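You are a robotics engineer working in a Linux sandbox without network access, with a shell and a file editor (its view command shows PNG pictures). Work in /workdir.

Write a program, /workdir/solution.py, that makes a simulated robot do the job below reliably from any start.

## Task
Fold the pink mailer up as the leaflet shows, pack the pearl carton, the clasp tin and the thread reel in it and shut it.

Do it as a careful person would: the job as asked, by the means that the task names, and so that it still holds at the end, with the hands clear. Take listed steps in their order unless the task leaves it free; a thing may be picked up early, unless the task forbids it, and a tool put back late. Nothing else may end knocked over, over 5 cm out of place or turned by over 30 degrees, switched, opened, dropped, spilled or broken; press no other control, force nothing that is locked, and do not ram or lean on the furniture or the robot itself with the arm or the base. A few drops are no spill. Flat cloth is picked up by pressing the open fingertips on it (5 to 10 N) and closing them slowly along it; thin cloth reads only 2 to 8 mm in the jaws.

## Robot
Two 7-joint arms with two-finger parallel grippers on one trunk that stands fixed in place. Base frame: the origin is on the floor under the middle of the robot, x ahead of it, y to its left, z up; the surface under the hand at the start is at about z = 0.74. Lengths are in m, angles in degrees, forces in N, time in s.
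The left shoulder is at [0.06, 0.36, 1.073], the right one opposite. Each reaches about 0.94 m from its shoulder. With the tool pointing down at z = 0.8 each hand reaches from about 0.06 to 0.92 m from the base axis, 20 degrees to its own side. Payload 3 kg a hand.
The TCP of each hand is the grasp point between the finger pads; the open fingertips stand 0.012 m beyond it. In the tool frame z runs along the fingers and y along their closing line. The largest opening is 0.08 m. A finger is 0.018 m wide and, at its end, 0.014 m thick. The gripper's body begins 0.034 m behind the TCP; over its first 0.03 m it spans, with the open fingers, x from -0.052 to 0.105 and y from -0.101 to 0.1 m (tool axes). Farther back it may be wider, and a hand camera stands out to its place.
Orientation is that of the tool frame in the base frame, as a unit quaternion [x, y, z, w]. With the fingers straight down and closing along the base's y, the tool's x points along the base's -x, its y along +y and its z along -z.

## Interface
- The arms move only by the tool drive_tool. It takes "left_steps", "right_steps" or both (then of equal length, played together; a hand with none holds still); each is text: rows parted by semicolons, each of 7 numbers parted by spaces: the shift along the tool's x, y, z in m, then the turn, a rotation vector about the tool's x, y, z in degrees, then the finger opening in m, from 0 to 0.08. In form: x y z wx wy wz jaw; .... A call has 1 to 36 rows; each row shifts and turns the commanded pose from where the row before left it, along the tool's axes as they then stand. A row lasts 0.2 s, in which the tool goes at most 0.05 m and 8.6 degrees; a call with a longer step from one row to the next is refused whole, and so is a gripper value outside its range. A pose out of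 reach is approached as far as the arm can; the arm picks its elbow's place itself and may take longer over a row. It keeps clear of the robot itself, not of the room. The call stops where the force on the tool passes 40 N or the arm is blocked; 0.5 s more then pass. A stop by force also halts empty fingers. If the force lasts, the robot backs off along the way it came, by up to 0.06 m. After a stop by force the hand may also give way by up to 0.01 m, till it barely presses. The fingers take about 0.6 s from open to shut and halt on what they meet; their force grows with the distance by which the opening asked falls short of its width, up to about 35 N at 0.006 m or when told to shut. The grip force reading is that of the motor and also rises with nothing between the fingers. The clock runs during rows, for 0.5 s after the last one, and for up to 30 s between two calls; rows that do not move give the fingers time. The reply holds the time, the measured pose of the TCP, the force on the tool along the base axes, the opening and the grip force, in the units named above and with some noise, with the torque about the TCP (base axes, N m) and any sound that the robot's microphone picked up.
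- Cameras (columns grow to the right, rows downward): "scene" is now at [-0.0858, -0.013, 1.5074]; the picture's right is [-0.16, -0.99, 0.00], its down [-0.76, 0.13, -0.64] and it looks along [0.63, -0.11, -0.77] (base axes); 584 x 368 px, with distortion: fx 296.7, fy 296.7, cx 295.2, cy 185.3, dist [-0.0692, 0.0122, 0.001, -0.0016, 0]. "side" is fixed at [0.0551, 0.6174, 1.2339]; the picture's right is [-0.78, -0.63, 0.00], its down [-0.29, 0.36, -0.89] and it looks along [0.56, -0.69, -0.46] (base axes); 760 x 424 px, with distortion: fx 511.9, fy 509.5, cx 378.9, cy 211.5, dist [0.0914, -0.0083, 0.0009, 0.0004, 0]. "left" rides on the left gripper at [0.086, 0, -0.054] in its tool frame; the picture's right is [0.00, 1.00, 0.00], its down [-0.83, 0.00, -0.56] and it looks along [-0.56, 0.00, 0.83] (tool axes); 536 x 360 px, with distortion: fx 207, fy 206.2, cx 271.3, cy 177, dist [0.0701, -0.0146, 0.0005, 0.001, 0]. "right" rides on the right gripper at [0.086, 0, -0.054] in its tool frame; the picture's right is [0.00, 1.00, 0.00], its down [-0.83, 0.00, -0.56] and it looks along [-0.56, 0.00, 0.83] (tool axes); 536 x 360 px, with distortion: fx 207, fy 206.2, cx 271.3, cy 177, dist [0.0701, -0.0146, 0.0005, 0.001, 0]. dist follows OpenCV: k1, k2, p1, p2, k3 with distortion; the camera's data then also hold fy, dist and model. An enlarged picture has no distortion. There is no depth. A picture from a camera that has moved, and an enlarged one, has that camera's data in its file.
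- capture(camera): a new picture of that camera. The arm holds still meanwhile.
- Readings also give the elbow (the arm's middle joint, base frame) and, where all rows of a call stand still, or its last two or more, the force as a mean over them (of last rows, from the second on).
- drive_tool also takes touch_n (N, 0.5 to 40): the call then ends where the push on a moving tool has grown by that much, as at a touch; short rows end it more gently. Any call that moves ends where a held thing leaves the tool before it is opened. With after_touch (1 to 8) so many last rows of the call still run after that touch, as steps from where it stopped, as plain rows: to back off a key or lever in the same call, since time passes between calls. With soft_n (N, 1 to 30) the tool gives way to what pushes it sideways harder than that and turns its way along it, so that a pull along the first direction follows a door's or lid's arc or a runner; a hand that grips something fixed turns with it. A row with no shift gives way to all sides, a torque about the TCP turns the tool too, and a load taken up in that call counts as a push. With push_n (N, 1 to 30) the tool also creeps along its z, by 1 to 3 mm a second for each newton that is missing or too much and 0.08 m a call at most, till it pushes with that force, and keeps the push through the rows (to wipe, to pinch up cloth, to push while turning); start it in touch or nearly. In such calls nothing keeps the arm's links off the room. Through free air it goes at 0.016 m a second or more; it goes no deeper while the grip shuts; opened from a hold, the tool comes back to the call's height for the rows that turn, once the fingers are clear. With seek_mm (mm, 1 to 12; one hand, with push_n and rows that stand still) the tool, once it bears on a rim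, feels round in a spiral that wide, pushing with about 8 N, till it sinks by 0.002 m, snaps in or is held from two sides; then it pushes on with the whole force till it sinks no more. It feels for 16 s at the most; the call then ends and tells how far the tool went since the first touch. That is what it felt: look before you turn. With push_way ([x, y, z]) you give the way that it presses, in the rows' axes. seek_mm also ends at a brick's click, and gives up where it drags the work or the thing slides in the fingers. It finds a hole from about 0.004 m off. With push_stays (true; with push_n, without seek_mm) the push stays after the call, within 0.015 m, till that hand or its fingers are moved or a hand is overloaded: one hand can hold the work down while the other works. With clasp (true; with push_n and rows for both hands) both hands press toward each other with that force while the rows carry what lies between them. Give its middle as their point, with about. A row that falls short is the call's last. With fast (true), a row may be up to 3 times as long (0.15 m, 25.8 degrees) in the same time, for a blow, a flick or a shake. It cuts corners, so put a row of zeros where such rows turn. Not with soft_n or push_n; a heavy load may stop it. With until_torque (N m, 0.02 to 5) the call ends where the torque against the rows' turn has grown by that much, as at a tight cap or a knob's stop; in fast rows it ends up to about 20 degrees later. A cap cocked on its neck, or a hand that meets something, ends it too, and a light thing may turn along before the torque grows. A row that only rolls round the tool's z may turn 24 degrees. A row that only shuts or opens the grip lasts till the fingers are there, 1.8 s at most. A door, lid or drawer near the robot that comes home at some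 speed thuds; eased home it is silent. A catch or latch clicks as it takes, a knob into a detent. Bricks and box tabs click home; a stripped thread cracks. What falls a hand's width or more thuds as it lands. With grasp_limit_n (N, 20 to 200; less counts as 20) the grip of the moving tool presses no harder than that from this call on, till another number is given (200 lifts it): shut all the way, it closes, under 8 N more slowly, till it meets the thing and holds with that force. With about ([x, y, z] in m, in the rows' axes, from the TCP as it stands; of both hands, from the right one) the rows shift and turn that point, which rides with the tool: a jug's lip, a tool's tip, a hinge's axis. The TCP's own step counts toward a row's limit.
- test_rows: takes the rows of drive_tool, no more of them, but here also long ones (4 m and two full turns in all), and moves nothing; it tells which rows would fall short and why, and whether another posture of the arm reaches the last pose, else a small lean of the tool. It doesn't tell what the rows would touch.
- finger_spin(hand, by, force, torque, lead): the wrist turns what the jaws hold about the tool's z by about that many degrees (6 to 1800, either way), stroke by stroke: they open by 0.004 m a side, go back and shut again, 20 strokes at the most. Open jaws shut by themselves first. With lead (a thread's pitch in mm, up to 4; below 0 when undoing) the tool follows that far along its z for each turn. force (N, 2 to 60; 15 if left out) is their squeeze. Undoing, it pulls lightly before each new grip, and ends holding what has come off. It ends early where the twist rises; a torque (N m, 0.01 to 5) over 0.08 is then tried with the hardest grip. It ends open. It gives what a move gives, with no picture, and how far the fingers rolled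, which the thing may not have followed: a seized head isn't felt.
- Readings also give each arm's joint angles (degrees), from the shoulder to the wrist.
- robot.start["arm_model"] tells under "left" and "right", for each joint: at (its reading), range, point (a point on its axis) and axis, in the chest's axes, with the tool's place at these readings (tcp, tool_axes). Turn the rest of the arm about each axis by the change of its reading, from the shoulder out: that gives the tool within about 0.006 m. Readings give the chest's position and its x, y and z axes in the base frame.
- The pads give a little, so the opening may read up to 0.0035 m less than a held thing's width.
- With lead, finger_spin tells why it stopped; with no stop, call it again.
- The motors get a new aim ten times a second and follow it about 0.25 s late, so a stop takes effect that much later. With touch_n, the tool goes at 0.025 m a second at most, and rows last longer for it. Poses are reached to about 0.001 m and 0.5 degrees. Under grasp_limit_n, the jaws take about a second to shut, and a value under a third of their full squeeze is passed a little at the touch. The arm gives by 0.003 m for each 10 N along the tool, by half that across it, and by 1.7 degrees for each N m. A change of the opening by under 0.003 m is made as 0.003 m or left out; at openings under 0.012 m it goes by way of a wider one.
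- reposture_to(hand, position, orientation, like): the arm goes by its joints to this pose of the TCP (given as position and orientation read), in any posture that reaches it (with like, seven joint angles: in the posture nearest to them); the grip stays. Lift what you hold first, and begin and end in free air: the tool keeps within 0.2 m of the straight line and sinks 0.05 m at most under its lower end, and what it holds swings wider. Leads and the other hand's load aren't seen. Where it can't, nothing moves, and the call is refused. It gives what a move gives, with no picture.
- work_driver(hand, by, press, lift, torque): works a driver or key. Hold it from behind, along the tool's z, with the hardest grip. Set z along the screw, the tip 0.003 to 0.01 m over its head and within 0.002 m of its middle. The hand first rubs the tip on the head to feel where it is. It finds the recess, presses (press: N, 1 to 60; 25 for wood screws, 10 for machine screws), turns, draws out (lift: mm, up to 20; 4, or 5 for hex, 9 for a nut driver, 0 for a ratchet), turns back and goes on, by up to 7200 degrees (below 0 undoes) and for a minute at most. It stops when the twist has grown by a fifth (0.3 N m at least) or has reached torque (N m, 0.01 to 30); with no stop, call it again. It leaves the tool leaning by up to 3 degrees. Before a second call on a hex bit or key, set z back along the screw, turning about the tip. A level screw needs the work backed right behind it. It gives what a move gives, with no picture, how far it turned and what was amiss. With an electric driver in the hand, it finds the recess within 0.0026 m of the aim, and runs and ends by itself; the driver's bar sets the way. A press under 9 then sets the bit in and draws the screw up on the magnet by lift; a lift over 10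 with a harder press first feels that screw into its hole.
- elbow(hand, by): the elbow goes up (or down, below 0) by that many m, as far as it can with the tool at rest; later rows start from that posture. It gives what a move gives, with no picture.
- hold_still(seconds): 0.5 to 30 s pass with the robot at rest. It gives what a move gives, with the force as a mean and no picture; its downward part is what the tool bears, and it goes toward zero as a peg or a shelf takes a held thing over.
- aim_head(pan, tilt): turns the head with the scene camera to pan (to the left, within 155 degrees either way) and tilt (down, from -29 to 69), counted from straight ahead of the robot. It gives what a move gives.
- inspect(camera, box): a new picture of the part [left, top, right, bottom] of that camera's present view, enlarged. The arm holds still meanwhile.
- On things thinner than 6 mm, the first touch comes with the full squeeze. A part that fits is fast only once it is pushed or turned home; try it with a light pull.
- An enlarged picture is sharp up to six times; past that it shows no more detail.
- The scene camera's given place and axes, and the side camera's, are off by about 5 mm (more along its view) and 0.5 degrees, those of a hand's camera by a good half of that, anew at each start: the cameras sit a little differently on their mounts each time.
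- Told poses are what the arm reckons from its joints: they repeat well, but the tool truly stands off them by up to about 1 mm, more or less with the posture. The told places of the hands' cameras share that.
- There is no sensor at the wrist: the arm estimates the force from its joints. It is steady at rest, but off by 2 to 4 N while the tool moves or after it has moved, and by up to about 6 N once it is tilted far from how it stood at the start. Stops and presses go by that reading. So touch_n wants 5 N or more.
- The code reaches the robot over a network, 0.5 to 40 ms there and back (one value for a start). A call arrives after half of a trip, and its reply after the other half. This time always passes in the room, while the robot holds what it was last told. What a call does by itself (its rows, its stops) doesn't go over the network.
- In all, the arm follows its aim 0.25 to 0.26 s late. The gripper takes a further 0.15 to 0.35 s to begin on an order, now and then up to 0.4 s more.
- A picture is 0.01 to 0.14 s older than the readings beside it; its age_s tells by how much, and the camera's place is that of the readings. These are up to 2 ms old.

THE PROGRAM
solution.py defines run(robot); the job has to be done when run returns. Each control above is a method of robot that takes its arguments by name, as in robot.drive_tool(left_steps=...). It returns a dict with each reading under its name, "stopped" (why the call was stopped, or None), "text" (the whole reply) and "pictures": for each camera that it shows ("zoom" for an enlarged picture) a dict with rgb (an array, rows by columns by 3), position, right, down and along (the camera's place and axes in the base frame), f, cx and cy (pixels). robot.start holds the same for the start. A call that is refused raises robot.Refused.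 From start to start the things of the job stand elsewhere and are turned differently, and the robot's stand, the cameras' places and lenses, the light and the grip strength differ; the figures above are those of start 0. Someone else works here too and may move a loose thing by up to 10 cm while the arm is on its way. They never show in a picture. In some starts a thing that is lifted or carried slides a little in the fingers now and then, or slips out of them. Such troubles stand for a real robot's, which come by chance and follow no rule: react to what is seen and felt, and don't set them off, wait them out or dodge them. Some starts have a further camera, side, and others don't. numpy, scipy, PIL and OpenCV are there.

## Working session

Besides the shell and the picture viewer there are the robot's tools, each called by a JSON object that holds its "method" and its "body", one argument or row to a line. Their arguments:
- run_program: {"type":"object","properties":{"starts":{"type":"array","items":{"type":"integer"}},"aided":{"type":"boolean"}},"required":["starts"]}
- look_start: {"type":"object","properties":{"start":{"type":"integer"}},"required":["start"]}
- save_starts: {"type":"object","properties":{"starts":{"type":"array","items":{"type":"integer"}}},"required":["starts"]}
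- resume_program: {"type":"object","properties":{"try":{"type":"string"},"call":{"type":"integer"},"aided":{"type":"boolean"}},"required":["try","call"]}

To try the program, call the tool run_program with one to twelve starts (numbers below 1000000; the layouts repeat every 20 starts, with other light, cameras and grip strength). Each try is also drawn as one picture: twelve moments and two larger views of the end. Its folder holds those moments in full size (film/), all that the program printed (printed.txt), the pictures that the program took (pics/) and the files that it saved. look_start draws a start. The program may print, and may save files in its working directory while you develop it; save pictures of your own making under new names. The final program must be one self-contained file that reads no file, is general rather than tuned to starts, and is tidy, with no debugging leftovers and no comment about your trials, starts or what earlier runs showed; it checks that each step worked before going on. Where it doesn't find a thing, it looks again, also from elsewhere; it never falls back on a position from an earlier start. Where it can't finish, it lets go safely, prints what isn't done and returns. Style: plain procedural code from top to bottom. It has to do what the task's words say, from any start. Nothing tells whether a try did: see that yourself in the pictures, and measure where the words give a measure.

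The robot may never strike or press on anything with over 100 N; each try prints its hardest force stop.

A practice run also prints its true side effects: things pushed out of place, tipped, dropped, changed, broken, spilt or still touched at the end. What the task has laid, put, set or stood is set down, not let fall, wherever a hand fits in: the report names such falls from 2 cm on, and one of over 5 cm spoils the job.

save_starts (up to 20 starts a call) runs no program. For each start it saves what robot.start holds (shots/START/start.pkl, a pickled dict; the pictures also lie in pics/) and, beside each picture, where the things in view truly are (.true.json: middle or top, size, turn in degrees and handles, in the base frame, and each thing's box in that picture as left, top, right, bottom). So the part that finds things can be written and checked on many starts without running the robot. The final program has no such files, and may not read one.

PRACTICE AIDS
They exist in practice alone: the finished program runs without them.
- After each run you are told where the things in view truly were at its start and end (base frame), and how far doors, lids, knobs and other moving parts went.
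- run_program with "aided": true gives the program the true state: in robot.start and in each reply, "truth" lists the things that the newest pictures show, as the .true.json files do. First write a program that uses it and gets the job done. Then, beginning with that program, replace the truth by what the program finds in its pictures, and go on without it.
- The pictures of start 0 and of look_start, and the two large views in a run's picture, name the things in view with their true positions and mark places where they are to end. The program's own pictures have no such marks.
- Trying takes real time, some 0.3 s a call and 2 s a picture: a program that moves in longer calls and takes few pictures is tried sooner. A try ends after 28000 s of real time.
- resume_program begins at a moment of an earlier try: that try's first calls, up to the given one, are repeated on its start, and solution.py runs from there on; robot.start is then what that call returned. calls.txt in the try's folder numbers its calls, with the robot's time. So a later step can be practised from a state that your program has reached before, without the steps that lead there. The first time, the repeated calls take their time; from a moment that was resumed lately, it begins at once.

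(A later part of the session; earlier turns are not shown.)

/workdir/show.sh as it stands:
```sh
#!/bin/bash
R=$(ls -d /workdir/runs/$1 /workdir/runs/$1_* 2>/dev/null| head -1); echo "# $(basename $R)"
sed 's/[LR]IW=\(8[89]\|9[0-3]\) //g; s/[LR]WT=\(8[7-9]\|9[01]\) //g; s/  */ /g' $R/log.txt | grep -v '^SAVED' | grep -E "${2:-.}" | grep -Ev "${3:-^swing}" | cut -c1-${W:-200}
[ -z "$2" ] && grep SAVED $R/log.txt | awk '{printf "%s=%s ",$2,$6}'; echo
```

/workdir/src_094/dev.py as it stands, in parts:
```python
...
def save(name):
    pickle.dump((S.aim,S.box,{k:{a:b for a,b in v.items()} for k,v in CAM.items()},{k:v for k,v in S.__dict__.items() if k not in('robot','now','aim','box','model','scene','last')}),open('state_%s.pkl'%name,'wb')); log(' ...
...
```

```bash
cd /workdir && ls && wc -l src/*.py solution.py final_094.py && cat final.sh mk.sh && cat exp/from.py exp/reshut.py
```

```text
__pycache__
chk.py
exp
final.sh
final_094.py
geo.py
kin.py
last.sh
lib.py
lint.py
mk.sh
mont.py
parts.py
pics
runs
shots
show.sh
solution.py
src
src_090
src_092
src_093
src_094
start0
t1.py
t2.py
t3.py
t4.py
t5.py
t6.py
tl.py
topview.py
tv.py
vis.py
    41 src/card.py
   112 src/dev.py
    51 src/ears.py
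   139 src/fold.py
   106 src/lid.py
   174 src/main.py
   299 src/motion.py
   154 src/pack.py
    74 src/place.py
   133 src/side.py
   289 src/sight.py
  1579 solution.py
  1364 final_094.py
  4515 total
#!/bin/bash
cd /workdir
cat src/motion.py src/card.py src/sight.py src/place.py src/fold.py src/ears.py src/side.py src/pack.py src/lid.py src/main.py | grep -Ev '^\s*(status|log|compare|save|trouble|note)\(' > solution.py
python3 -m py_compile solution.py
python3 - <<'PY'
import ast,builtins
src=open('/workdir/solution.py').read(); tree=ast.parse(src); g={}; exec(src,g)
loads={n.id for n in ast.walk(tree) if isinstance(n,ast.Name) and isinstance(n.ctx,ast.Load)}
for f in tree.body:
    if isinstance(f,ast.FunctionDef):
        L={n.id for n in ast.walk(f) if isinstance(n,ast.Name) and isinstance(n.ctx,ast.Load)}
        W={n.id for n in ast.walk(f) if isinstance(n,ast.Name) and isinstance(n.ctx,ast.Store)}|{a.arg for n in ast.walk(f) if isinstance(n,ast.arguments) for a in n.args+[x for x in (n.vararg,n.kwarg) if x]}|{n.name for n in ast.walk(f) if n is not f and isinstance(n,(ast.FunctionDef,ast.ExceptHandler)) and n.name}
        if W-L-{'_'}: print('unused in',f.name,W-L-{'_'})
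        u=[n for n in L-W if n not in g and not hasattr(builtins,n)]
        if u: print('undefined in',f.name,u)
print('unused globals',[n for n in g if n not in loads and not n.startswith('__') and n!='run'])
print(len(src.split('\n')),'lines; longer than 140:',[i+1 for i,l in enumerate(src.split('\n')) if len(l)>140])
PY
date
#!/bin/bash
cd /workdir; cat src/motion.py src/card.py src/sight.py src/place.py src/fold.py src/ears.py src/side.py src/pack.py src/lid.py src/main.py src/dev.py "$@" > solution.py; python3 -m py_compile solution.py; python3 -m pyflakes solution.py 2>/dev/null | head; date
FROM='097_start115'

def job():
    c=S.now['truth']; c=c['things'] if isinstance(c,dict) else c
    load(FROM+'/state_11.pkl'); S.angles.update(SPRUNG_BACK); S.calls=0
    for h in HANDS: resync(h)
    is_shut(); shut(); print(is_shut())
```

```bash
cd /workdir && diff -ru src_094 src | head -500
```

```text
diff -ru src_094/lid.py src/lid.py
--- src_094/lid.py	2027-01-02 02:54:15.490278717 +0000
+++ src/lid.py	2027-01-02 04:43:01.374053479 +0000
@@ -4,6 +4,7 @@
 
 LID_JAW = 0.066
 LID_SLANT = 55
+SPRUNG_BACK = {'lid': 22, 'tuck': 65}
 
 
 def lid_angles(lid, tuck=0, wing=0):
@@ -62,34 +63,44 @@
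     check_pinch(hand, 0.009)
 
 
-def tuck_in(hand, lid, tuck):
+def tuck_in(hand, lid):
     """One finger folds the flap down; then the jaws, astride the lid's edge, steer it in behind the front wall."""
     def finger(lid, tuck, up=0.0):
         outer = 0.012 * (tuck + lid < 45)
         spot = folded('tuck', (0, 0.2606 + outer, CARD / 2 + up), lid_angles(lid, tuck))[0]
         return sided(hand, spot, 0, 0, max(lid, 15) - LID_SLANT, LID_JAW, (0, LID_JAW / 2 + outer))
-    swing(hand, moved(finger(lid, tuck, 0.04), hand, 0.2, 0, 0.01))
-    go({hand: [finger(lid, tuck, up) for up in (0.04, 0.012)]}, v=0.02, rest=2)
-    go({hand: [finger(lid, angle) for angle in np.linspace(tuck, 100, 6)] + [finger(max(lid, 12), 112)]}, v=0.005)
+    swing(hand, moved(finger(lid, 41, 0.04), hand, 0.2, 0, 0.01))
+    go({hand: [finger(lid, 41, up) for up in (0.04, 0.012)]}, v=0.02, rest=2)
+    first = np.linspace(lid, min(lid + 26, 56), 7) if lid else [0] * 6 + [12]
+    go({hand: [finger(*angles) for angles in zip(first, [*np.linspace(41, 100, 6), 112])]}, v=0.005)
+    S.angles.update(SPRUNG_BACK)
     status('l12', hand[0])
     for lids in ((18, 24, 30), (36, 42, 48), (52, 56), (60, 64)):
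-        go({hand: [finger(angle, 114) for angle in lids if angle > lid] or finger(lid, 114)}, v=0.004, w=4)
+        go({hand: [finger(max(angle, first[-1]), 114) for angle in lids]}, v=0.004, w=4)
         status('l%d' % lids[-1], hand[0])
 
 
-def press_lid(hand):
-    """The finger on the lid stays there and presses it home, while the hand tilts the other one over the front wall."""
-    def finger(lid, r, jaw=0.08):
-        spot = folded('lid', (0, 0.117 + r, CARD / 2), lid_angles(lid))[0]
-        return sided(hand, spot, 0, 0, np.interp(lid, (64, 80), (9, -10)), jaw, (0, -jaw / 2))
-    go({hand: [finger(lid, 0.034, min(LID_JAW + 0.001 * (lid - 64), 0.08)) for lid in range(65, 81)]})
+def on_lid(hand, lid, r, jaw=0.08):
+    """The rear finger on the lid, this far from its crease."""
+    spot = folded('lid', (0, 0.117 + r, CARD / 2), lid_angles(lid))[0]
+    return sided(hand, spot, 0, 0, np.interp(lid, (64, 80), (9, -10)), jaw, (0, -jaw / 2))
+
+
+def lower_lid(hand):
+    """The finger on the lid stays there and presses it down, while the hand tilts the other one over the front wall."""
+    go({hand: [on_lid(hand, lid, 0.034, min(LID_JAW + 0.001 * (lid - 64), 0.08)) for lid in range(65, 81)]})
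     status('l80', hand[0])
-    go({hand: [finger(lid, 0.034) for lid in range(82, 97, 2)]}, rest=5)
+    go({hand: [on_lid(hand, lid, 0.034) for lid in range(82, 97, 2)]}, rest=5)
     status('l96', hand[0])
-    go({hand: [finger(75, 0.034), finger(80, 0.07)]}, v=0.005)
+    go({hand: [on_lid(hand, 75, 0.034), on_lid(hand, 80, 0.07)]}, v=0.005)
     status('off', hand[0])
-    go({hand: finger(96, 0.07)}, v=0.003, rest=10)
+
+
+def press_lid(hand):
+    """Press the lid home near its front edge."""
+    go({hand: on_lid(hand, 96, 0.07)}, v=0.003, rest=10)
     status('down', hand[0])
-    go({hand: [finger(86, 0.07), moved(finger(86, 0.07), hand, 0, 0, 0.03)]}, v=0.004)
-    go({hand: moved(finger(86, 0.07), hand, 0.12, 0, 0.08)})
+    off = on_lid(hand, 86, 0.07)
+    go({hand: [off, moved(off, hand, 0, 0, 0.03)]}, v=0.004)
+    go({hand: moved(off, hand, 0.12, 0, 0.08)})
     status('end', hand[0])
diff -ru src_094/main.py src/main.py
--- src_094/main.py	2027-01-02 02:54:15.490305657 +0000
+++ src/main.py	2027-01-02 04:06:54.410533407 +0000
@@ -108,12 +108,14 @@
 
 
 def shut():
-    if S.angles['lid'] < 20:
-        tuck_in('left', 0, 41)
-    elif S.angles['lid'] < 68:
-        tuck_in('left', 45, 70)
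+    lid = S.angles['lid']
+    if lid < 68:
+        tuck_in('left', lid * (lid > 10))
+        lower_lid('left')
     else:
-        swing('left', at((0, 0, 0.17), 180))
+        above = moved(on_lid('left', 80, 0.07), 'left', 0, 0, 0.08)
+        swing('left', above)
+        go({'left': above}, rest=3)
     press_lid('left')
 
 
@@ -125,7 +127,7 @@
     go({'right': beside}, rest=3)
     view = hand_view()
     go({'right': shifted('right', (0, 0, 0.1))})
-    guesses = [{**S.angles, 'lid': lid, 'tuck': tuck} for lid, tuck in ((90, 88), (55, 70), (0, 41))]
+    guesses = [{**S.angles, 'lid': lid, 'tuck': tuck} for lid, tuck in ((90, 88), (55, 70), SPRUNG_BACK.values(), (0, 41))]
     _, S.angles, _ = locate(view, S.box, guesses, ['lid'])
     log('side', S.angles['lid'])
     park()
@@ -146,7 +148,7 @@
 
 def insist(words, step, has_worked, args):
     """Do a step, and again if need be, till a look shows that it has worked."""
-    for tries in range(4):
+    for tries in range(6):
         S.tries = tries
         try:
             step(*args)
@@ -156,7 +158,7 @@
             withdraw()
         if has_worked(*args):
             return
-    raise Trouble('four tries to %s have failed' % words)
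+    raise Trouble('six tries to %s have failed' % words)
 
 
 def run(robot):
diff -ru src_094/motion.py src/motion.py
--- src_094/motion.py	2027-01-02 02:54:15.489867386 +0000
+++ src/motion.py	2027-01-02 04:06:54.409700037 +0000
@@ -1,7 +1,8 @@
 """Fold the pink mailer up, pack the pearl carton, the clasp tin and the thread reel in it, and shut it.
 
 Lengths are in m and angles in degrees. S holds all that is known: the newest readings (now), each hand's
-pose (aim), the mailer's place and heading (box), the angles of its creases (angles) and the goods' places.
+pose (aim), the mailer's place and heading (box), the angles of its creases (angles), the goods' places
+and the place of the camera that last saw one of them (eye).
 """
 import re
 from types import SimpleNamespace
diff -ru src_094/pack.py src/pack.py
--- src_094/pack.py	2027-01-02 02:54:15.490245307 +0000
+++ src/pack.py	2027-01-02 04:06:54.408533896 +0000
@@ -4,6 +4,7 @@
 
 BOARD = 0.01
 GRIP_ABOVE = 0.006
+HAND_ROOM = 0.24
 GOODS = {'pearl carton': SimpleNamespace(width=0.05, height=0.018, x=-0.03, floor=CARD),
          'clasp tin': SimpleNamespace(width=0.049, height=0.017, x=0.031, floor=CARD),
          'thread reel': SimpleNamespace(width=0.048, height=0.017, x=-0.028, floor=CARD + 0.018)}
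@@ -34,26 +35,53 @@
     return abs(gap('right') + 0.001 - GOODS[name].width) < 0.004
 
 
-def take_good(name):
-    """Hover over a good till the hand's camera has it right below, feel for the floor beside it, and grip it."""
-    wide = GOODS[name].width + 0.02
+def draw_clear(name):
+    """A good that has fallen close to the mailer leaves the hand no room, so a slanted fingertip slides it away."""
+    x, y, _ = to_box([*S.places[name][:2], TABLE])
+    if x > HAND_ROOM - 0.015 or abs(y) > 0.12:
+        return
+    if x < 0.1 and y > -0.07:
+        raise Trouble('the %s lies where the hand cannot get at it' % name)
+    tip = lambda x, up: at((x, y, GOODS[name].height + up), -90, 15, -20, 0, (HALF, -0.012))
+    swing('right', tip(HAND_ROOM, 0.1), 0)
+    go({'right': [tip(HAND_ROOM, 0.08), tip(x + 0.01, 0.05)]}, v=0.015, rest=3)
+    go({'right': tip(x, -0.003)}, v=0.004, touch_n=18)
+    status('on top', 'r')
+    go({'right': tip(HAND_ROOM, -0.003)}, v=0.008)
+    status('drawn', 'r')
+    unpress('right', by=0.1)
+    S.places[name][:2] = to_base((HAND_ROOM, y, 0))[:2]
+
+
+def hover(name, jaw):
+    """Go over a good, till a new look finds it right below the hand."""
     for _ in range(4):
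+        draw_clear(name)
         last = S.places[name]
-        swing('right', over_good(name, 0.12, wide), 0)
-        go({'right': over_good(name, 0.12, wide)}, rest=2)
+        swing('right', over_good(name, 0.12, jaw), 0)
+        go({'right': over_good(name, 0.12, jaw)}, rest=2)
         seen = find_good(look('right'), name, last, 0.16)
         log('GOOD', name, '%.2f' % S.score, last * [1000, 1000, 1], seen if seen is None else seen * [1000, 1000, 1], good_truth(name))
         S.places[name] = search_good(name) if seen is None else seen
-        if seen is not None and np.linalg.norm(seen[:2] - last[:2]) < 0.03:
-            break
-    go({'right': over_good(name, 0.042, wide)}, v=0.02)
+        if np.linalg.norm(S.places[name][:2] - last[:2]) < 0.03:
+            return
+    raise Trouble('the hand does not find the %s' % name)
+
+
+def take_good(name):
+    """Feel for the board beside a good, and grip it. On the bare table, it lies farther from the camera than it seemed."""
+    wide = GOODS[name].width + 0.02
+    hover(name, wide)
+    go({'right': [over_good(name, 0.12, wide), over_good(name, 0.042, wide)]}, v=0.02)
     go({'right': over_good(name, BOARD + GRIP_ABOVE, wide)}, v=0.004, touch_n=8)
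-    go({'right': over_good(name, GRIP_ABOVE, wide)}, v=0.003, rest=1)
-    floor = BOARD * (felt('right')[2] > TABLE + GRIP_ABOVE + 0.002)
+    go({'right': over_good(name, BOARD - 0.0025, wide)}, v=0.002, rest=1)
+    floor = BOARD * (felt('right')[2] > TABLE + BOARD - 0.001)
     status('floor', 'r')
+    S.places[name][:2] += (S.places[name][:2] - S.eye[:2]) * (BOARD - floor) / (S.eye[2] - TABLE - BOARD - GOODS[name].height)
     go({'right': over_good(name, floor + GRIP_ABOVE, wide)})
     go({'right': over_good(name, floor + GRIP_ABOVE, 0)}, rest=7, grasp_limit_n=20)
     status('grip', 'r')
+    log('AT', S.places[name] * [1000, 1000, 1])
     if not holds(name):
         raise Trouble('the %s is not in the jaws' % name)
 
@@ -115,8 +143,10 @@
     go({'right': in_mailer(0, 0.125, 0.07)}, v=0.02, rest=2)
     rgb, grid = from_above(look('right'), S.box[:2] - 0.1, S.box[:2] + 0.1, TABLE + 0.025, 0.002)
     go({'right': shifted('right', (0.2, 0, 0))})
-    cover = cv2.blur(colour_of(name, rgb, 0.2).astype(np.float32), (12, 12)).ravel()
-    inside = (np.abs(to_box(grid.reshape(-1, 3))[:, :2]) < (0.06, 0.03)).all(1)
+    spots = np.abs(to_box(grid.reshape(-1, 3))[:, :2])
+    opening, inside = (spots < (0.085, 0.05)).all(1), (spots < (0.06, 0.03)).all(1)
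+    card_tint = np.median(np.log(rgb + 12).reshape(-1, 3)[opening] @ (1, -1, 0))
+    cover = cv2.blur(colour_of(name, rgb, 0.74 * card_tint).astype(np.float32), (12, 12)).ravel()
     log('INSIDE', name, '%.2f' % cover[inside].max(), good_truth(name))
     if cover[inside].max() > 0.7:
         return True
diff -ru src_094/sight.py src/sight.py
--- src_094/sight.py	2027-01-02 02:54:15.490208137 +0000
+++ src/sight.py	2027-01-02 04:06:54.409540666 +0000
@@ -245,7 +245,7 @@
         sharp = sum(cv2.filter2D(part(edges).copy(), -1, part(line).copy()) for part in (np.real, np.imag))
         score = sharp * np.clip(2 * cv2.filter2D(colour, -1, face / face.sum()) - 0.4, 0, 1)
         if score.max() > best:
-            found, best = np.array([*grid[score.argmax(), :2], yaw]), score.max()
+            found, best, S.eye = np.array([*grid[score.argmax(), :2], yaw]), score.max(), view.position
     note(best)
     return found
 
```

```bash
cd /workdir && ls runs | tail -12 && sed -n 490,502p runs/097_start115/calls.txt | cut -c1-200; ls runs/097_start115 | head -30; tail -20 solution.py
```

```text
096_start100
096_start101
096_start108
096_start113
096_start115
096_start116
097_start100
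097_start101
097_start108
097_start113
097_start115
097_start116
490 1141.5 s reposture_to
491 1141.5 s inspect
492 1145.3 s reposture_to
493 1147.1 s drive_tool
494 1148.1 s hold_still
495 1148.1 s capture
496 1149.4 s drive_tool
497 1154.5 s reposture_to
498 1159.6 s reposture_to
499 1163.1 s drive_tool
500 1166.6 s drive_tool
501 1167.3 s drive_tool
502 1169.6 s drive_tool
calls.txt
film
film.png
log.txt
pics
printed.txt
solution.py
state_0.pkl
state_1.pkl
state_10.pkl
state_11.pkl
state_2.pkl
state_3.pkl
state_4.pkl
state_5.pkl
state_6.pkl
state_7.pkl
state_8.pkl
state_9.pkl
state_placed.pkl
        if 'fell short' in str(e) or 'out of reach' in str(e):
            log('PROBE',probe({h:(w[-1] if isinstance(w,list) else w) for h,w in ways.items()}),*[np.round(S.now[h+'_joint angles']) for h in ways])
        raise
_swing=swing
def swing(h,q,*a,**k):
    _swing(h,q,*a,**k); log('swing',h,np.round(S.now[h+'_joint angles']),'err',(felt(h)-q.p)*1000,angs())
def joints(): log('J',*[np.round(S.now[h+'_joint angles']).astype(int).tolist() for h in HANDS])

def compare(tag,box,share,angles,loose):
    S.now=dict(S.now,truth=S.last.get('truth',[]))
    try: e=true_box()-box; e[2]=wrap(e[2]); e=e*[1000,1000,1]
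    except KeyError: e=None
    log('LOOK',tag,'%.2f'%share,box*[1000,1000,1],'err',e,*['%s %.0f'%(''.join(w[0] for w in n.split()).upper(),angles[n]) for n in loose])
FROM='097_start115'

def job():
    c=S.now['truth']; c=c['things'] if isinstance(c,dict) else c
    load(FROM+'/state_11.pkl'); S.angles.update(SPRUNG_BACK); S.calls=0
    for h in HANDS: resync(h)
    is_shut(); shut(); print(is_shut())
```

```bash
cd /workdir && cat src/lid.py src/main.py
```

```text
# The lid

LID_JAW = 0.066
LID_SLANT = 55
SPRUNG_BACK = {'lid': 22, 'tuck': 65}


def lid_angles(lid, tuck=0, wing=0):
    return {'back': 89, 'lid': lid, 'tuck': tuck, 'right wing': wing}


def folding(hand, panel, spot, angles, tx, ty=0, behind=0.0, clear=0.0):
    """The nearer finger's tip on a spot of a flap's outer face (given for the right side), the other one behind the lid."""
    point, beyond = folded(panel, [(*spot, CARD / 2 + clear), (*spot, 1)], angles)
    out = (beyond - point) / np.linalg.norm(beyond - point)
    turn = turn_of((0, tx, ty))
    tip = point + out * (np.abs(turn.inv().apply(out)) @ (HALF, 0.006, 0))
    back, beyond = folded('lid', [(0, 0.2, CARD / 2), (0, 0.2, 1 + CARD / 2)], angles)
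    jaw = min((tip - back) @ (beyond - back) / (turn.apply((0, 1, 0)) @ (beyond - back)) - 0.006 + behind, 0.08)
    return sided(hand, tip, 0, tx, ty, jaw, (0, jaw / 2 + 0.006))


def start_tuck(hand):
    """The jaws pinch the flap and bend it forward."""
    def pinch(lid, tuck, jaw=0.0, up=0.0):
        point = folded('tuck', (0.04, 0.241 + up), lid_angles(lid, tuck))[0]
        return turned(sided(hand, point, 0, 10, 0, jaw), point, (lid + tuck - 1, 0, 0))
    reach(hand, pinch(0, 0, 0.07, 0.07))
    go({hand: [pinch(0, 0, 0.07, 0.06), pinch(0, 0, 0.07)]}, v=0.01)
    go({hand: pinch(0, 0)}, rest=5, grasp_limit_n=200)
    check_pinch(hand)
    go({hand: [pinch(-0.12 * tuck, tuck) for tuck in range(8, 79, 10)]}, w=5, rest=15)
    go({hand: [pinch(-5, 65), pinch(0, 42)]}, w=5)
    go({hand: pinch(0, 41, 0.04)}, rest=3)
    away = pinch(0, 41, 0.04, 0.05)
    go({hand: [away, moved(away, hand, 0.05, 0, 0.03), sided(hand, (0.18, 0.02, 0.25), 0, 30, 10, 0.04)]}, v=0.02)
    status('t41', '')


def crease_wing(hand, most):
    """One finger of the open hand folds the wing round, and the jaws press it on to the lid, well past its place."""
    def finger(wing, clear=0.0):
        spot = np.interp(wing, (100, 150), (0.117, 0.109)), 0.176
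        return folding(hand, 'right wing', spot, lid_angles(0, 0, wing), 70, 0, np.interp(wing, (100, 140), (0.02, 0)), clear)
    start = finger(0, 0.02)
    swing(hand, moved(start, hand, 0.07, 0, 0.04))
    go({hand: [moved(start, hand, 0.06, 0, 0.03), start]}, v=0.012, rest=2)
    go({hand: [finger(wing) for wing in np.linspace(0, most, 24)]}, v=0.006, rest=50)
    status('most', hand[0])
    go({hand: [finger(wing) for wing in np.linspace(most - 10, 85, 8)] + [moved(finger(85), hand, 0.08, 0, 0.03)]}, v=0.008)
    status('rest', '')


def hold_side(hand):
    """Pinch a side wall near its front end, clear of the folded wing."""
    on_wall = lambda jaw, up=0.0: sided(hand, (0.0845, -0.03 - up * sd(20), 0.046 + up * cd(20)), -90, 20, 0, jaw)
    reach(hand, on_wall(0.03, 0.09))
    go({hand: [on_wall(0.03, 0.05), on_wall(0.03)]}, v=0.01)
    go({hand: on_wall(0)}, rest=7, grasp_limit_n=20)
    status('hold', hand[0])
    check_pinch(hand, 0.009)


def tuck_in(hand, lid):
    """One finger folds the flap down; then the jaws, astride the lid's edge, steer it in behind the front wall."""
    def finger(lid, tuck, up=0.0):
        outer = 0.012 * (tuck + lid < 45)
        spot = folded('tuck', (0, 0.2606 + outer, CARD / 2 + up), lid_angles(lid, tuck))[0]
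        return sided(hand, spot, 0, 0, max(lid, 15) - LID_SLANT, LID_JAW, (0, LID_JAW / 2 + outer))
    swing(hand, moved(finger(lid, 41, 0.04), hand, 0.2, 0, 0.01))
    go({hand: [finger(lid, 41, up) for up in (0.04, 0.012)]}, v=0.02, rest=2)
    first = np.linspace(lid, min(lid + 26, 56), 7) if lid else [0] * 6 + [12]
    go({hand: [finger(*angles) for angles in zip(first, [*np.linspace(41, 100, 6), 112])]}, v=0.005)
    S.angles.update(SPRUNG_BACK)
    status('l12', hand[0])
    for lids in ((18, 24, 30), (36, 42, 48), (52, 56), (60, 64)):
        go({hand: [finger(max(angle, first[-1]), 114) for angle in lids]}, v=0.004, w=4)
        status('l%d' % lids[-1], hand[0])


def on_lid(hand, lid, r, jaw=0.08):
    """The rear finger on the lid, this far from its crease."""
    spot = folded('lid', (0, 0.117 + r, CARD / 2), lid_angles(lid))[0]
    return sided(hand, spot, 0, 0, np.interp(lid, (64, 80), (9, -10)), jaw, (0, -jaw / 2))


def lower_lid(hand):
    """The finger on the lid stays there and presses it down, while the hand tilts the other one over the front wall."""
    go({hand: [on_lid(hand, lid, 0.034, min(LID_JAW + 0.001 * (lid - 64), 0.08)) for lid in range(65, 81)]})
    status('l80', hand[0])
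    go({hand: [on_lid(hand, lid, 0.034) for lid in range(82, 97, 2)]}, rest=5)
    status('l96', hand[0])
    go({hand: [on_lid(hand, 75, 0.034), on_lid(hand, 80, 0.07)]}, v=0.005)
    status('off', hand[0])


def press_lid(hand):
    """Press the lid home near its front edge."""
    go({hand: on_lid(hand, 96, 0.07)}, v=0.003, rest=10)
    status('down', hand[0])
    off = on_lid(hand, 86, 0.07)
    go({hand: [off, moved(off, hand, 0, 0, 0.03)]}, v=0.004)
    go({hand: moved(off, hand, 0.12, 0, 0.08)})
    status('end', hand[0])


# The job, step by step

def survey():
    turn_head()
    S.box, S.edge = search_blank(S.scene), find_edge(S.scene)
    S.places = {name: search_good(name) for name in GOODS}
    S.board = board_under(S.places.values())


def has_things():
    find_mailer()
    return len(S.places) == len(GOODS)


def lift_front():
    lay_out()
    save('placed')
    raise_front_wall()


def front_is_lifted():
    return find_mailer({'front': 57})['front'] > 35


def front_stands():
    return find_mailer({'front': 76}, ['front'])['front'] > 45 and S.front_bend > 120


def stand_back_wall():
    grip = take_front('right', 76, 0.036, 25)
    slide_by_front(grip, (np.clip(0.4, S.edge + 0.03, S.edge + 0.075), max(0.21, clear_of_board(0, S.edge + 0.16, 0.3)), -90))
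    if S.angles['back'] < 12:
        start_back_crease(grip)
    else:
        leave_front(grip)
    hold_down()
    raise_lid()


def back_stands():
    return find_mailer({'front': 74, 'back': 76}, ['back', 'lid'])['back'] > 68


def fold_first_ear():
    grip = take_front('right', 74, 0.044, 25)
    x = max(0.49, S.edge + 0.13)
    slide_by_front(grip, (x, max(0.2, clear_of_board(x - 0.07, x + 0.07, 0.27)), -90))
    fold_ear('left', 'back', S.angles['back'])
    leave_front(grip)
    go({'right': shifted('right', (0.15, 0, 0.05))})


def ear_is_in():
    return find_mailer({'back': 67, 'left back ear': 75}, ['back', 'lid', 'left back ear'])['left back ear'] > 60


def close_side(hand):
    """Fold in the ears at this hand's side, roll the side wall over them and click its tabs home."""
    is_first = not S.latched
    if is_first:
        brace(other(hand))
        park(hand)
        _, angles, _ = fit([mailer_view()], S.box, {**S.angles, 'front': 90, 'back': 85}, ['back', 'lid'])
        log('glance', angles['back'])
        if angles['back'] < 77:
            raise Trouble('the back wall is not drawn upright')
    else:
        hold_front(other(hand), 87)
    fold_ear(hand, 'front', 93 if is_first else 88)
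    fold_ear(hand, 'back', 91 if is_first else 86)
    raise_side_wall(hand)
    roll_over(hand)
    latch_side_wall(hand, is_first)


def side_is_closed(side):
    parts = [side + ' ' + part for part in ('outer', 'top', 'inner', 'front ear', 'back ear')]
    if side in S.latched:
        return find_mailer({'front': 89, 'back': 89, **dict.fromkeys(parts, 90)}, [parts[0], 'lid'])[parts[0]] > 70
    if find_mailer(dict(zip(parts, (50, 40, 60, 80, 80))), ['front', 'back', *parts[:3]])[parts[0]] > 25:
        raise Trouble('the %s side wall has not clicked home' % side)
    return False


def crease_right_flaps():
    hold_front('left', 88.5)
    if S.angles['tuck'] < 25:
        start_tuck('right')
    crease_wing('right', 163)
    let_go('left')


def right_flaps_are_in():
    angles = find_mailer({'right outer': 90, 'left outer': 90, 'tuck': 41, 'right wing': 97}, ['lid', 'tuck', 'right wing'])
    return angles['tuck'] > 25 and angles['right wing'] > 80


def crease_left_wing():
    hold_side('right')
    crease_wing('left', 163)
    let_go('right')


def left_wing_is_in():
    return find_mailer({'right wing': 97, 'left wing': 97}, ['lid', 'left wing'])['left wing'] > 85


def shut():
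    lid = S.angles['lid']
    if lid < 68:
        tuck_in('left', lid * (lid > 10))
        lower_lid('left')
    else:
        above = moved(on_lid('left', 80, 0.07), 'left', 0, 0, 0.08)
        swing('left', above)
        go({'left': above}, rest=3)
    press_lid('left')


def is_shut():
    """Seen from low down at its side, a lid that is not home stands over the walls."""
    find_mailer({'lid': 90, 'tuck': 88})
    beside = at((0.3, 0, 0.08), 0, 25, jaw=0.08)
    swing('right', moved(beside, 'right', 0, 0, 0.08), 0)
    go({'right': beside}, rest=3)
    view = hand_view()
    go({'right': shifted('right', (0, 0, 0.1))})
    guesses = [{**S.angles, 'lid': lid, 'tuck': tuck} for lid, tuck in ((90, 88), (55, 70), SPRUNG_BACK.values(), (0, 41))]
    _, S.angles, _ = locate(view, S.box, guesses, ['lid'])
    log('side', S.angles['lid'])
    park()
    return S.angles['lid'] > 85


STEPS = [('find the things', survey, has_things, ()),
         ('lift the front wall', lift_front, front_is_lifted, ()),
         ('stand the front wall up', set_front_crease, front_stands, ()),
         ('stand the back wall up', stand_back_wall, back_stands, ()),
         ('fold the first ear in', fold_first_ear, ear_is_in, ()),
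         *[('close the %s side' % side, close_side, side_is_closed, (side,)) for side in ('right', 'left')],
         *[('pack the ' + name, pack, is_packed, (name,)) for name in GOODS],
         ('fold the flap and the right wing', crease_right_flaps, right_flaps_are_in, ()),
         ('fold the left wing', crease_left_wing, left_wing_is_in, ()),
         ('shut the lid', shut, is_shut, ())]


def insist(words, step, has_worked, args):
    """Do a step, and again if need be, till a look shows that it has worked."""
    for tries in range(6):
        S.tries = tries
        try:
            step(*args)
        except (Trouble, S.robot.Refused) as why:
            print('Trying to %s: %s' % (words, why))
            trouble(why)
            withdraw()
        if has_worked(*args):
            return
    raise Trouble('six tries to %s have failed' % words)


def run(robot):
    begin(robot)
    for k, step in enumerate(STEPS):
        try:
            insist(*step)
        except (Trouble, robot.Refused) as why:
            trouble(why)
            withdraw()
            print('Stopped: %s. Not done: %s.' % (why, '; '.join(words for words, *_ in STEPS[k:])))
            return
    print('The mailer is folded up, packed and shut.')
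```

{"method": "resume_program", "body": {
  "try": "097_start115",
  "call": 497,
  "aided": true
}}

```text
start 115: the program ran to its end; ended at 1172 s after 11 calls; force stops 0; side effects: kit clasps was dropped, not set down; clasp tin was let fall 9 cm into its place; picture: runs/098_start115/film.png
truly, at the start (base frame, m): pink mailer middle [0.457, 0.225, 0.741], turned 8.0 degrees; pearl carton middle [0.488, -0.178, 0.759], turned 138.0 degrees; pink mailer inside top [0.456, 0.229, 0.743], turned 8.0 degrees; clasp tin middle [0.542, -0.118, 0.758], turned 134.0 degrees; thread reel middle [0.605, -0.069, 0.758], turned 134.0 degrees; beige project board middle [0.545, -0.122, 0.745], turned 134.0 degrees; pink mailer back wall middle [0.444, 0.31, 0.741], turned to -0.0 degrees (shut 90.0, open 0.0); teal t-shirt middle [0.656, -0.412, 0.776], its own corners (two of the hem, then the upper outer ends) [[0.66, -0.491, 0.745], [0.652, -0.419, 0.745], [0.754, -0.362, 0.745], [0.579, -0.466, 0.745]], the middle of its top edge [0.679, -0.328, 0.749], 20% lying open; pink mailer right back ear middle [0.552, 0.324, 0.741], turned to 0.0 degrees (shut 90.0, open 0.0); pink mailer lid middle [0.432, 0.393, 0.741], turned to -0.0 degrees (shut 90.0, open 0.0); pink mailer right outer wall middle [0.575, 0.242, 0.741], turned to -0.0 degrees (shut 90.0, open 0.0); white basket middle [0.665, -0.415, 0.782], turned 0.0 degrees; pink mailer left back ear middle [0.337, 0.292, 0.741], turned to 0.0 degrees (shut 90.0, open 0.0); pink mailer right lid wing middle [0.531, 0.407, 0.741], turned to 0.0 degrees (shut 90.0, open 0.0); pink mailer front wall middle [0.469, 0.141, 0.741], turned to 0.0 degrees (shut 90.0, open 0.0); pink mailer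 right wall top middle [0.61, 0.248, 0.741], turned to 0.0 degrees (shut 90.0, open 0.0)
truly, at the end (base frame, m): pink mailer middle [0.491, 0.263, 0.741], turned -90.0 degrees; pearl carton middle [0.493, 0.281, 0.752], turned -179.0 degrees; pink mailer inside top [0.495, 0.263, 0.743], turned -90.0 degrees; clasp tin middle [0.511, 0.011, 0.748], turned -177.0 degrees; thread reel middle [0.464, 0.023, 0.748], turned -114.0 degrees; beige project board middle [0.546, -0.122, 0.745], turned 134.0 degrees; pink mailer left wall top middle [0.49, 0.4, 0.785], turned to 55.3 degrees (shut 90.0, open 0.0); pink mailer left inner wall middle [0.491, 0.372, 0.8], turned to 61.7 degrees (shut 90.0, open 0.0); pink mailer left lid wing middle [0.5, 0.338, 0.843], turned to 95.8 degrees (shut 90.0, open 0.0); pink mailer left outer wall middle [0.491, 0.376, 0.761], turned to 38.9 degrees (shut 90.0, open 0.0); teal t-shirt middle [0.656, -0.412, 0.776], its own corners (two of the hem, then the upper outer ends) [[0.66, -0.491, 0.745], [0.652, -0.419, 0.745], [0.754, -0.362, 0.745], [0.579, -0.466, 0.745]], the middle of its top edge [0.679, -0.328, 0.749], 20% lying open; pink mailer left back ear middle [0.52, 0.349, 0.771], turned to 86.6 degrees (shut 90.0, open 0.0); pink mailer left front ear middle [0.46, 0.35, 0.772], turned to 83.4 degrees (shut 90.0, open 0.0); white basket middle [0.665, -0.415, 0.782], turned 0.0 degrees; pink mailer tuck flap middle [0.472, 0.263, 0.898], turned to 68.9 degrees (shut 90.0, open 0.0); pink mailer lid middle [0.522, 0.263, 0.852], turned to 23.6 degrees (shut 90.0, open 0.0)
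truly, parts that move: pink mailer back wall turns from 90 (shut) to 0 (open) degrees: -0 at the start, -0 to 136.6 on the way, 91.2 at the end; pink mailer right back ear turns from 90 (shut) to 0 (open) degrees: 0 at the start, -2.9 to 131.3 on the way, 89.5 at the end; pink mailer lid turns from 90 (shut) to 0 (open) degrees: -0 at the start, -4.5 to 48.2 on the way, 23.6 at the end; pink mailer right outer wall turns from 90 (shut) to 0 (open) degrees: -0 at the start, -0 to 90.4 on the way, 89.6 at the end; pink mailer left back ear turns from 90 (shut) to 0 (open) degrees: 0 at the start, -1.2 to 135.2 on the way, 86.6 at the end; pink mailer right lid wing turns from 90 (shut) to 0 (open) degrees: 0 at the start, -20.1 to 161.9 on the way, 95.7 at the end; pink mailer front wall turns from 90 (shut) to 0 (open) degrees: 0 at the start, 0 to 128.8 on the way, 88.6 at the end; pink mailer right wall top turns from 90 (shut) to 0 (open) degrees: 0 at the start, -0.1 to 98.4 on the way, 87 at the end
```

View /workdir/runs/098_start115/film.png

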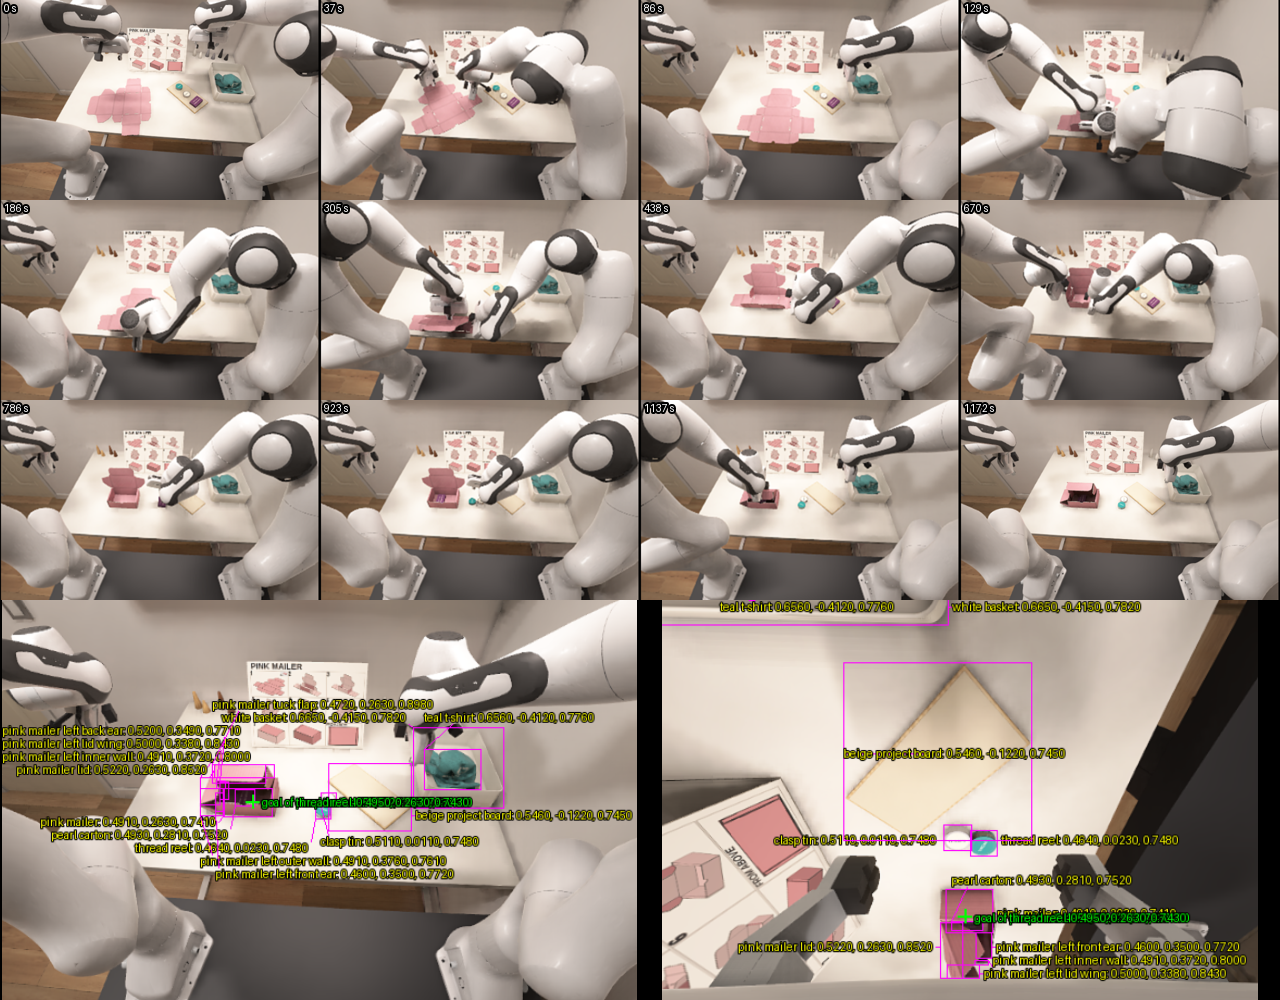

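```bash
cd /workdir && cat runs/098_start115/printed.txt | cut -c1-250 | tail -30; cat runs/098_start115/calls.txt | tail -14; W=170 ./show.sh 097_start115 'TROUBLE|INSIDE|Trying|side' | tail -40
```

```text
495 1152.5 s capture
496 1153.8 s drive_tool
497 1158.9 s reposture_to
498 1158.9 s inspect
499 1160.9 s aim_head
500 1160.9 s capture
501 1161.0 s inspect
502 1162.1 s aim_head
503 1162.1 s capture
504 1166.7 s reposture_to
505 1167.7 s hold_still
506 1167.7 s capture
507 1171.4 s reposture_to
508 1172.3 s inspect
# 097_start115
== close the right side t=393
TROUBLE stopped in row 21 (left hand): the force on the tool passed its limit at 40 N (the readings are from after the stop); the commanded pose is now the measured one [
== close the left side t=598
TROUBLE forced drop ['pack:1153']
INSIDE pearl carton 0.00 (array([491., 59., 749.]), 179.0)
INSIDE pearl carton 0.94 (array([491., 291., 752.]), 180.0)
TROUBLE forced drop ['pack:1153']
INSIDE clasp tin 0.38 (array([488., 23., 748.]), 116.0)
INSIDE clasp tin 1.00 (array([489., 234., 751.]), 116.0)
TROUBLE forced drop ['pack:1153']
INSIDE thread reel 0.00 (array([491., 85., 748.]), 179.0)
INSIDE thread reel 1.00 (array([491., 290., 769.]), -179.0)
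TROUBLE forced ['shut:1398', 'tuck_in:1256']
side 4.676825461369885
TROUBLE forced ['shut:1398', 'tuck_in:1259']
side 27.962364617360496
side 54.98375039014798
side 54.70379236741327
side 49.90824820787534
side 55.71900095205835
TROUBLE six tries to shut the lid have failed ['job:1597', 'insist:1533']
```

```bash
cd /workdir && ls runs/098_start115 runs/098_start115/film; ls runs/098_start115/pics | tail -30; paste <(cut -c1-40 runs/097_start115/calls.txt) <(cut -c1-40 runs/098_start115/calls.txt) | awk 'NR%25==0'
```

```text
runs/098_start115:
calls.txt
film
film.png
log.txt
pics
printed.txt
solution.py

runs/098_start115/film:
00_0s.png
01_37s.png
02_86s.png
03_129s.png
04_186s.png
05_305s.png
06_438s.png
07_670s.png
08_786s.png
09_923s.png
10_1137s.png
11_1172s.png
557_zoom.json
557_zoom.png
559_scene.json
559_scene.png
560_zoom.json
560_zoom.png
562_scene.json
562_scene.png
565_right.json
565_right.png
567_zoom.json
567_zoom.png
25 41.3 s inspect	25 41.3 s inspect
50 85.7 s inspect	50 85.7 s inspect
75 146.5 s reposture_to	75 146.7 s reposture_to
100 212.7 s drive_tool	100 212.1 s drive_tool
125 273.7 s reposture_to	125 271.8 s reposture_to
150 347.1 s drive_tool	150 344.1 s drive_tool
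175 410.9 s drive_tool	175 407.6 s drive_tool
200 470.7 s reposture_to	200 470.8 s reposture_to
225 548.5 s drive_tool	225 547.1 s drive_tool
250 593.2 s drive_tool	250 592.1 s drive_tool
275 665.3 s drive_tool	275 663.1 s drive_tool
300 717.8 s drive_tool	300 716.7 s drive_tool
325 774.0 s capture	325 771.8 s capture
350 816.9 s reposture_to	350 815.0 s reposture_to
375 861.2 s drive_tool	375 859.2 s drive_tool
400 907.6 s reposture_to	400 912.2 s reposture_to
425 952.5 s drive_tool	425 958.4 s drive_tool
450 1020.0 s drive_tool	450 1024.6 s drive_tool
475 1101.5 s inspect	475 1106.1 s inspect
500 1166.6 s drive_tool	500 1160.9 s capture
525 1223.0 s drive_tool	
550 1283.3 s drive_tool	
575 1338.7 s inspect	
```

```bash
cd /workdir && python3 - <<'E'
from PIL import Image
fs=['07_670s','08_786s','09_923s','10_1137s','11_1172s']
ims=[Image.open('runs/098_start115/film/%s.png'%f) for f in fs]
print(ims[0].size)
w,h=ims[0].size
out=Image.new('RGB',(1500,800))
for k,im in enumerate(ims):
    c=im.crop((int(w*.2),int(h*.28),int(w*.2)+int(w*.33),int(h*.28)+int(w*.33*.8))).resize((500,400),Image.LANCZOS)
    out.paste(c,((k%3)*500,(k//3)*400))
out.save('pics/a.png')
E
```

```text
(640, 400)
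```

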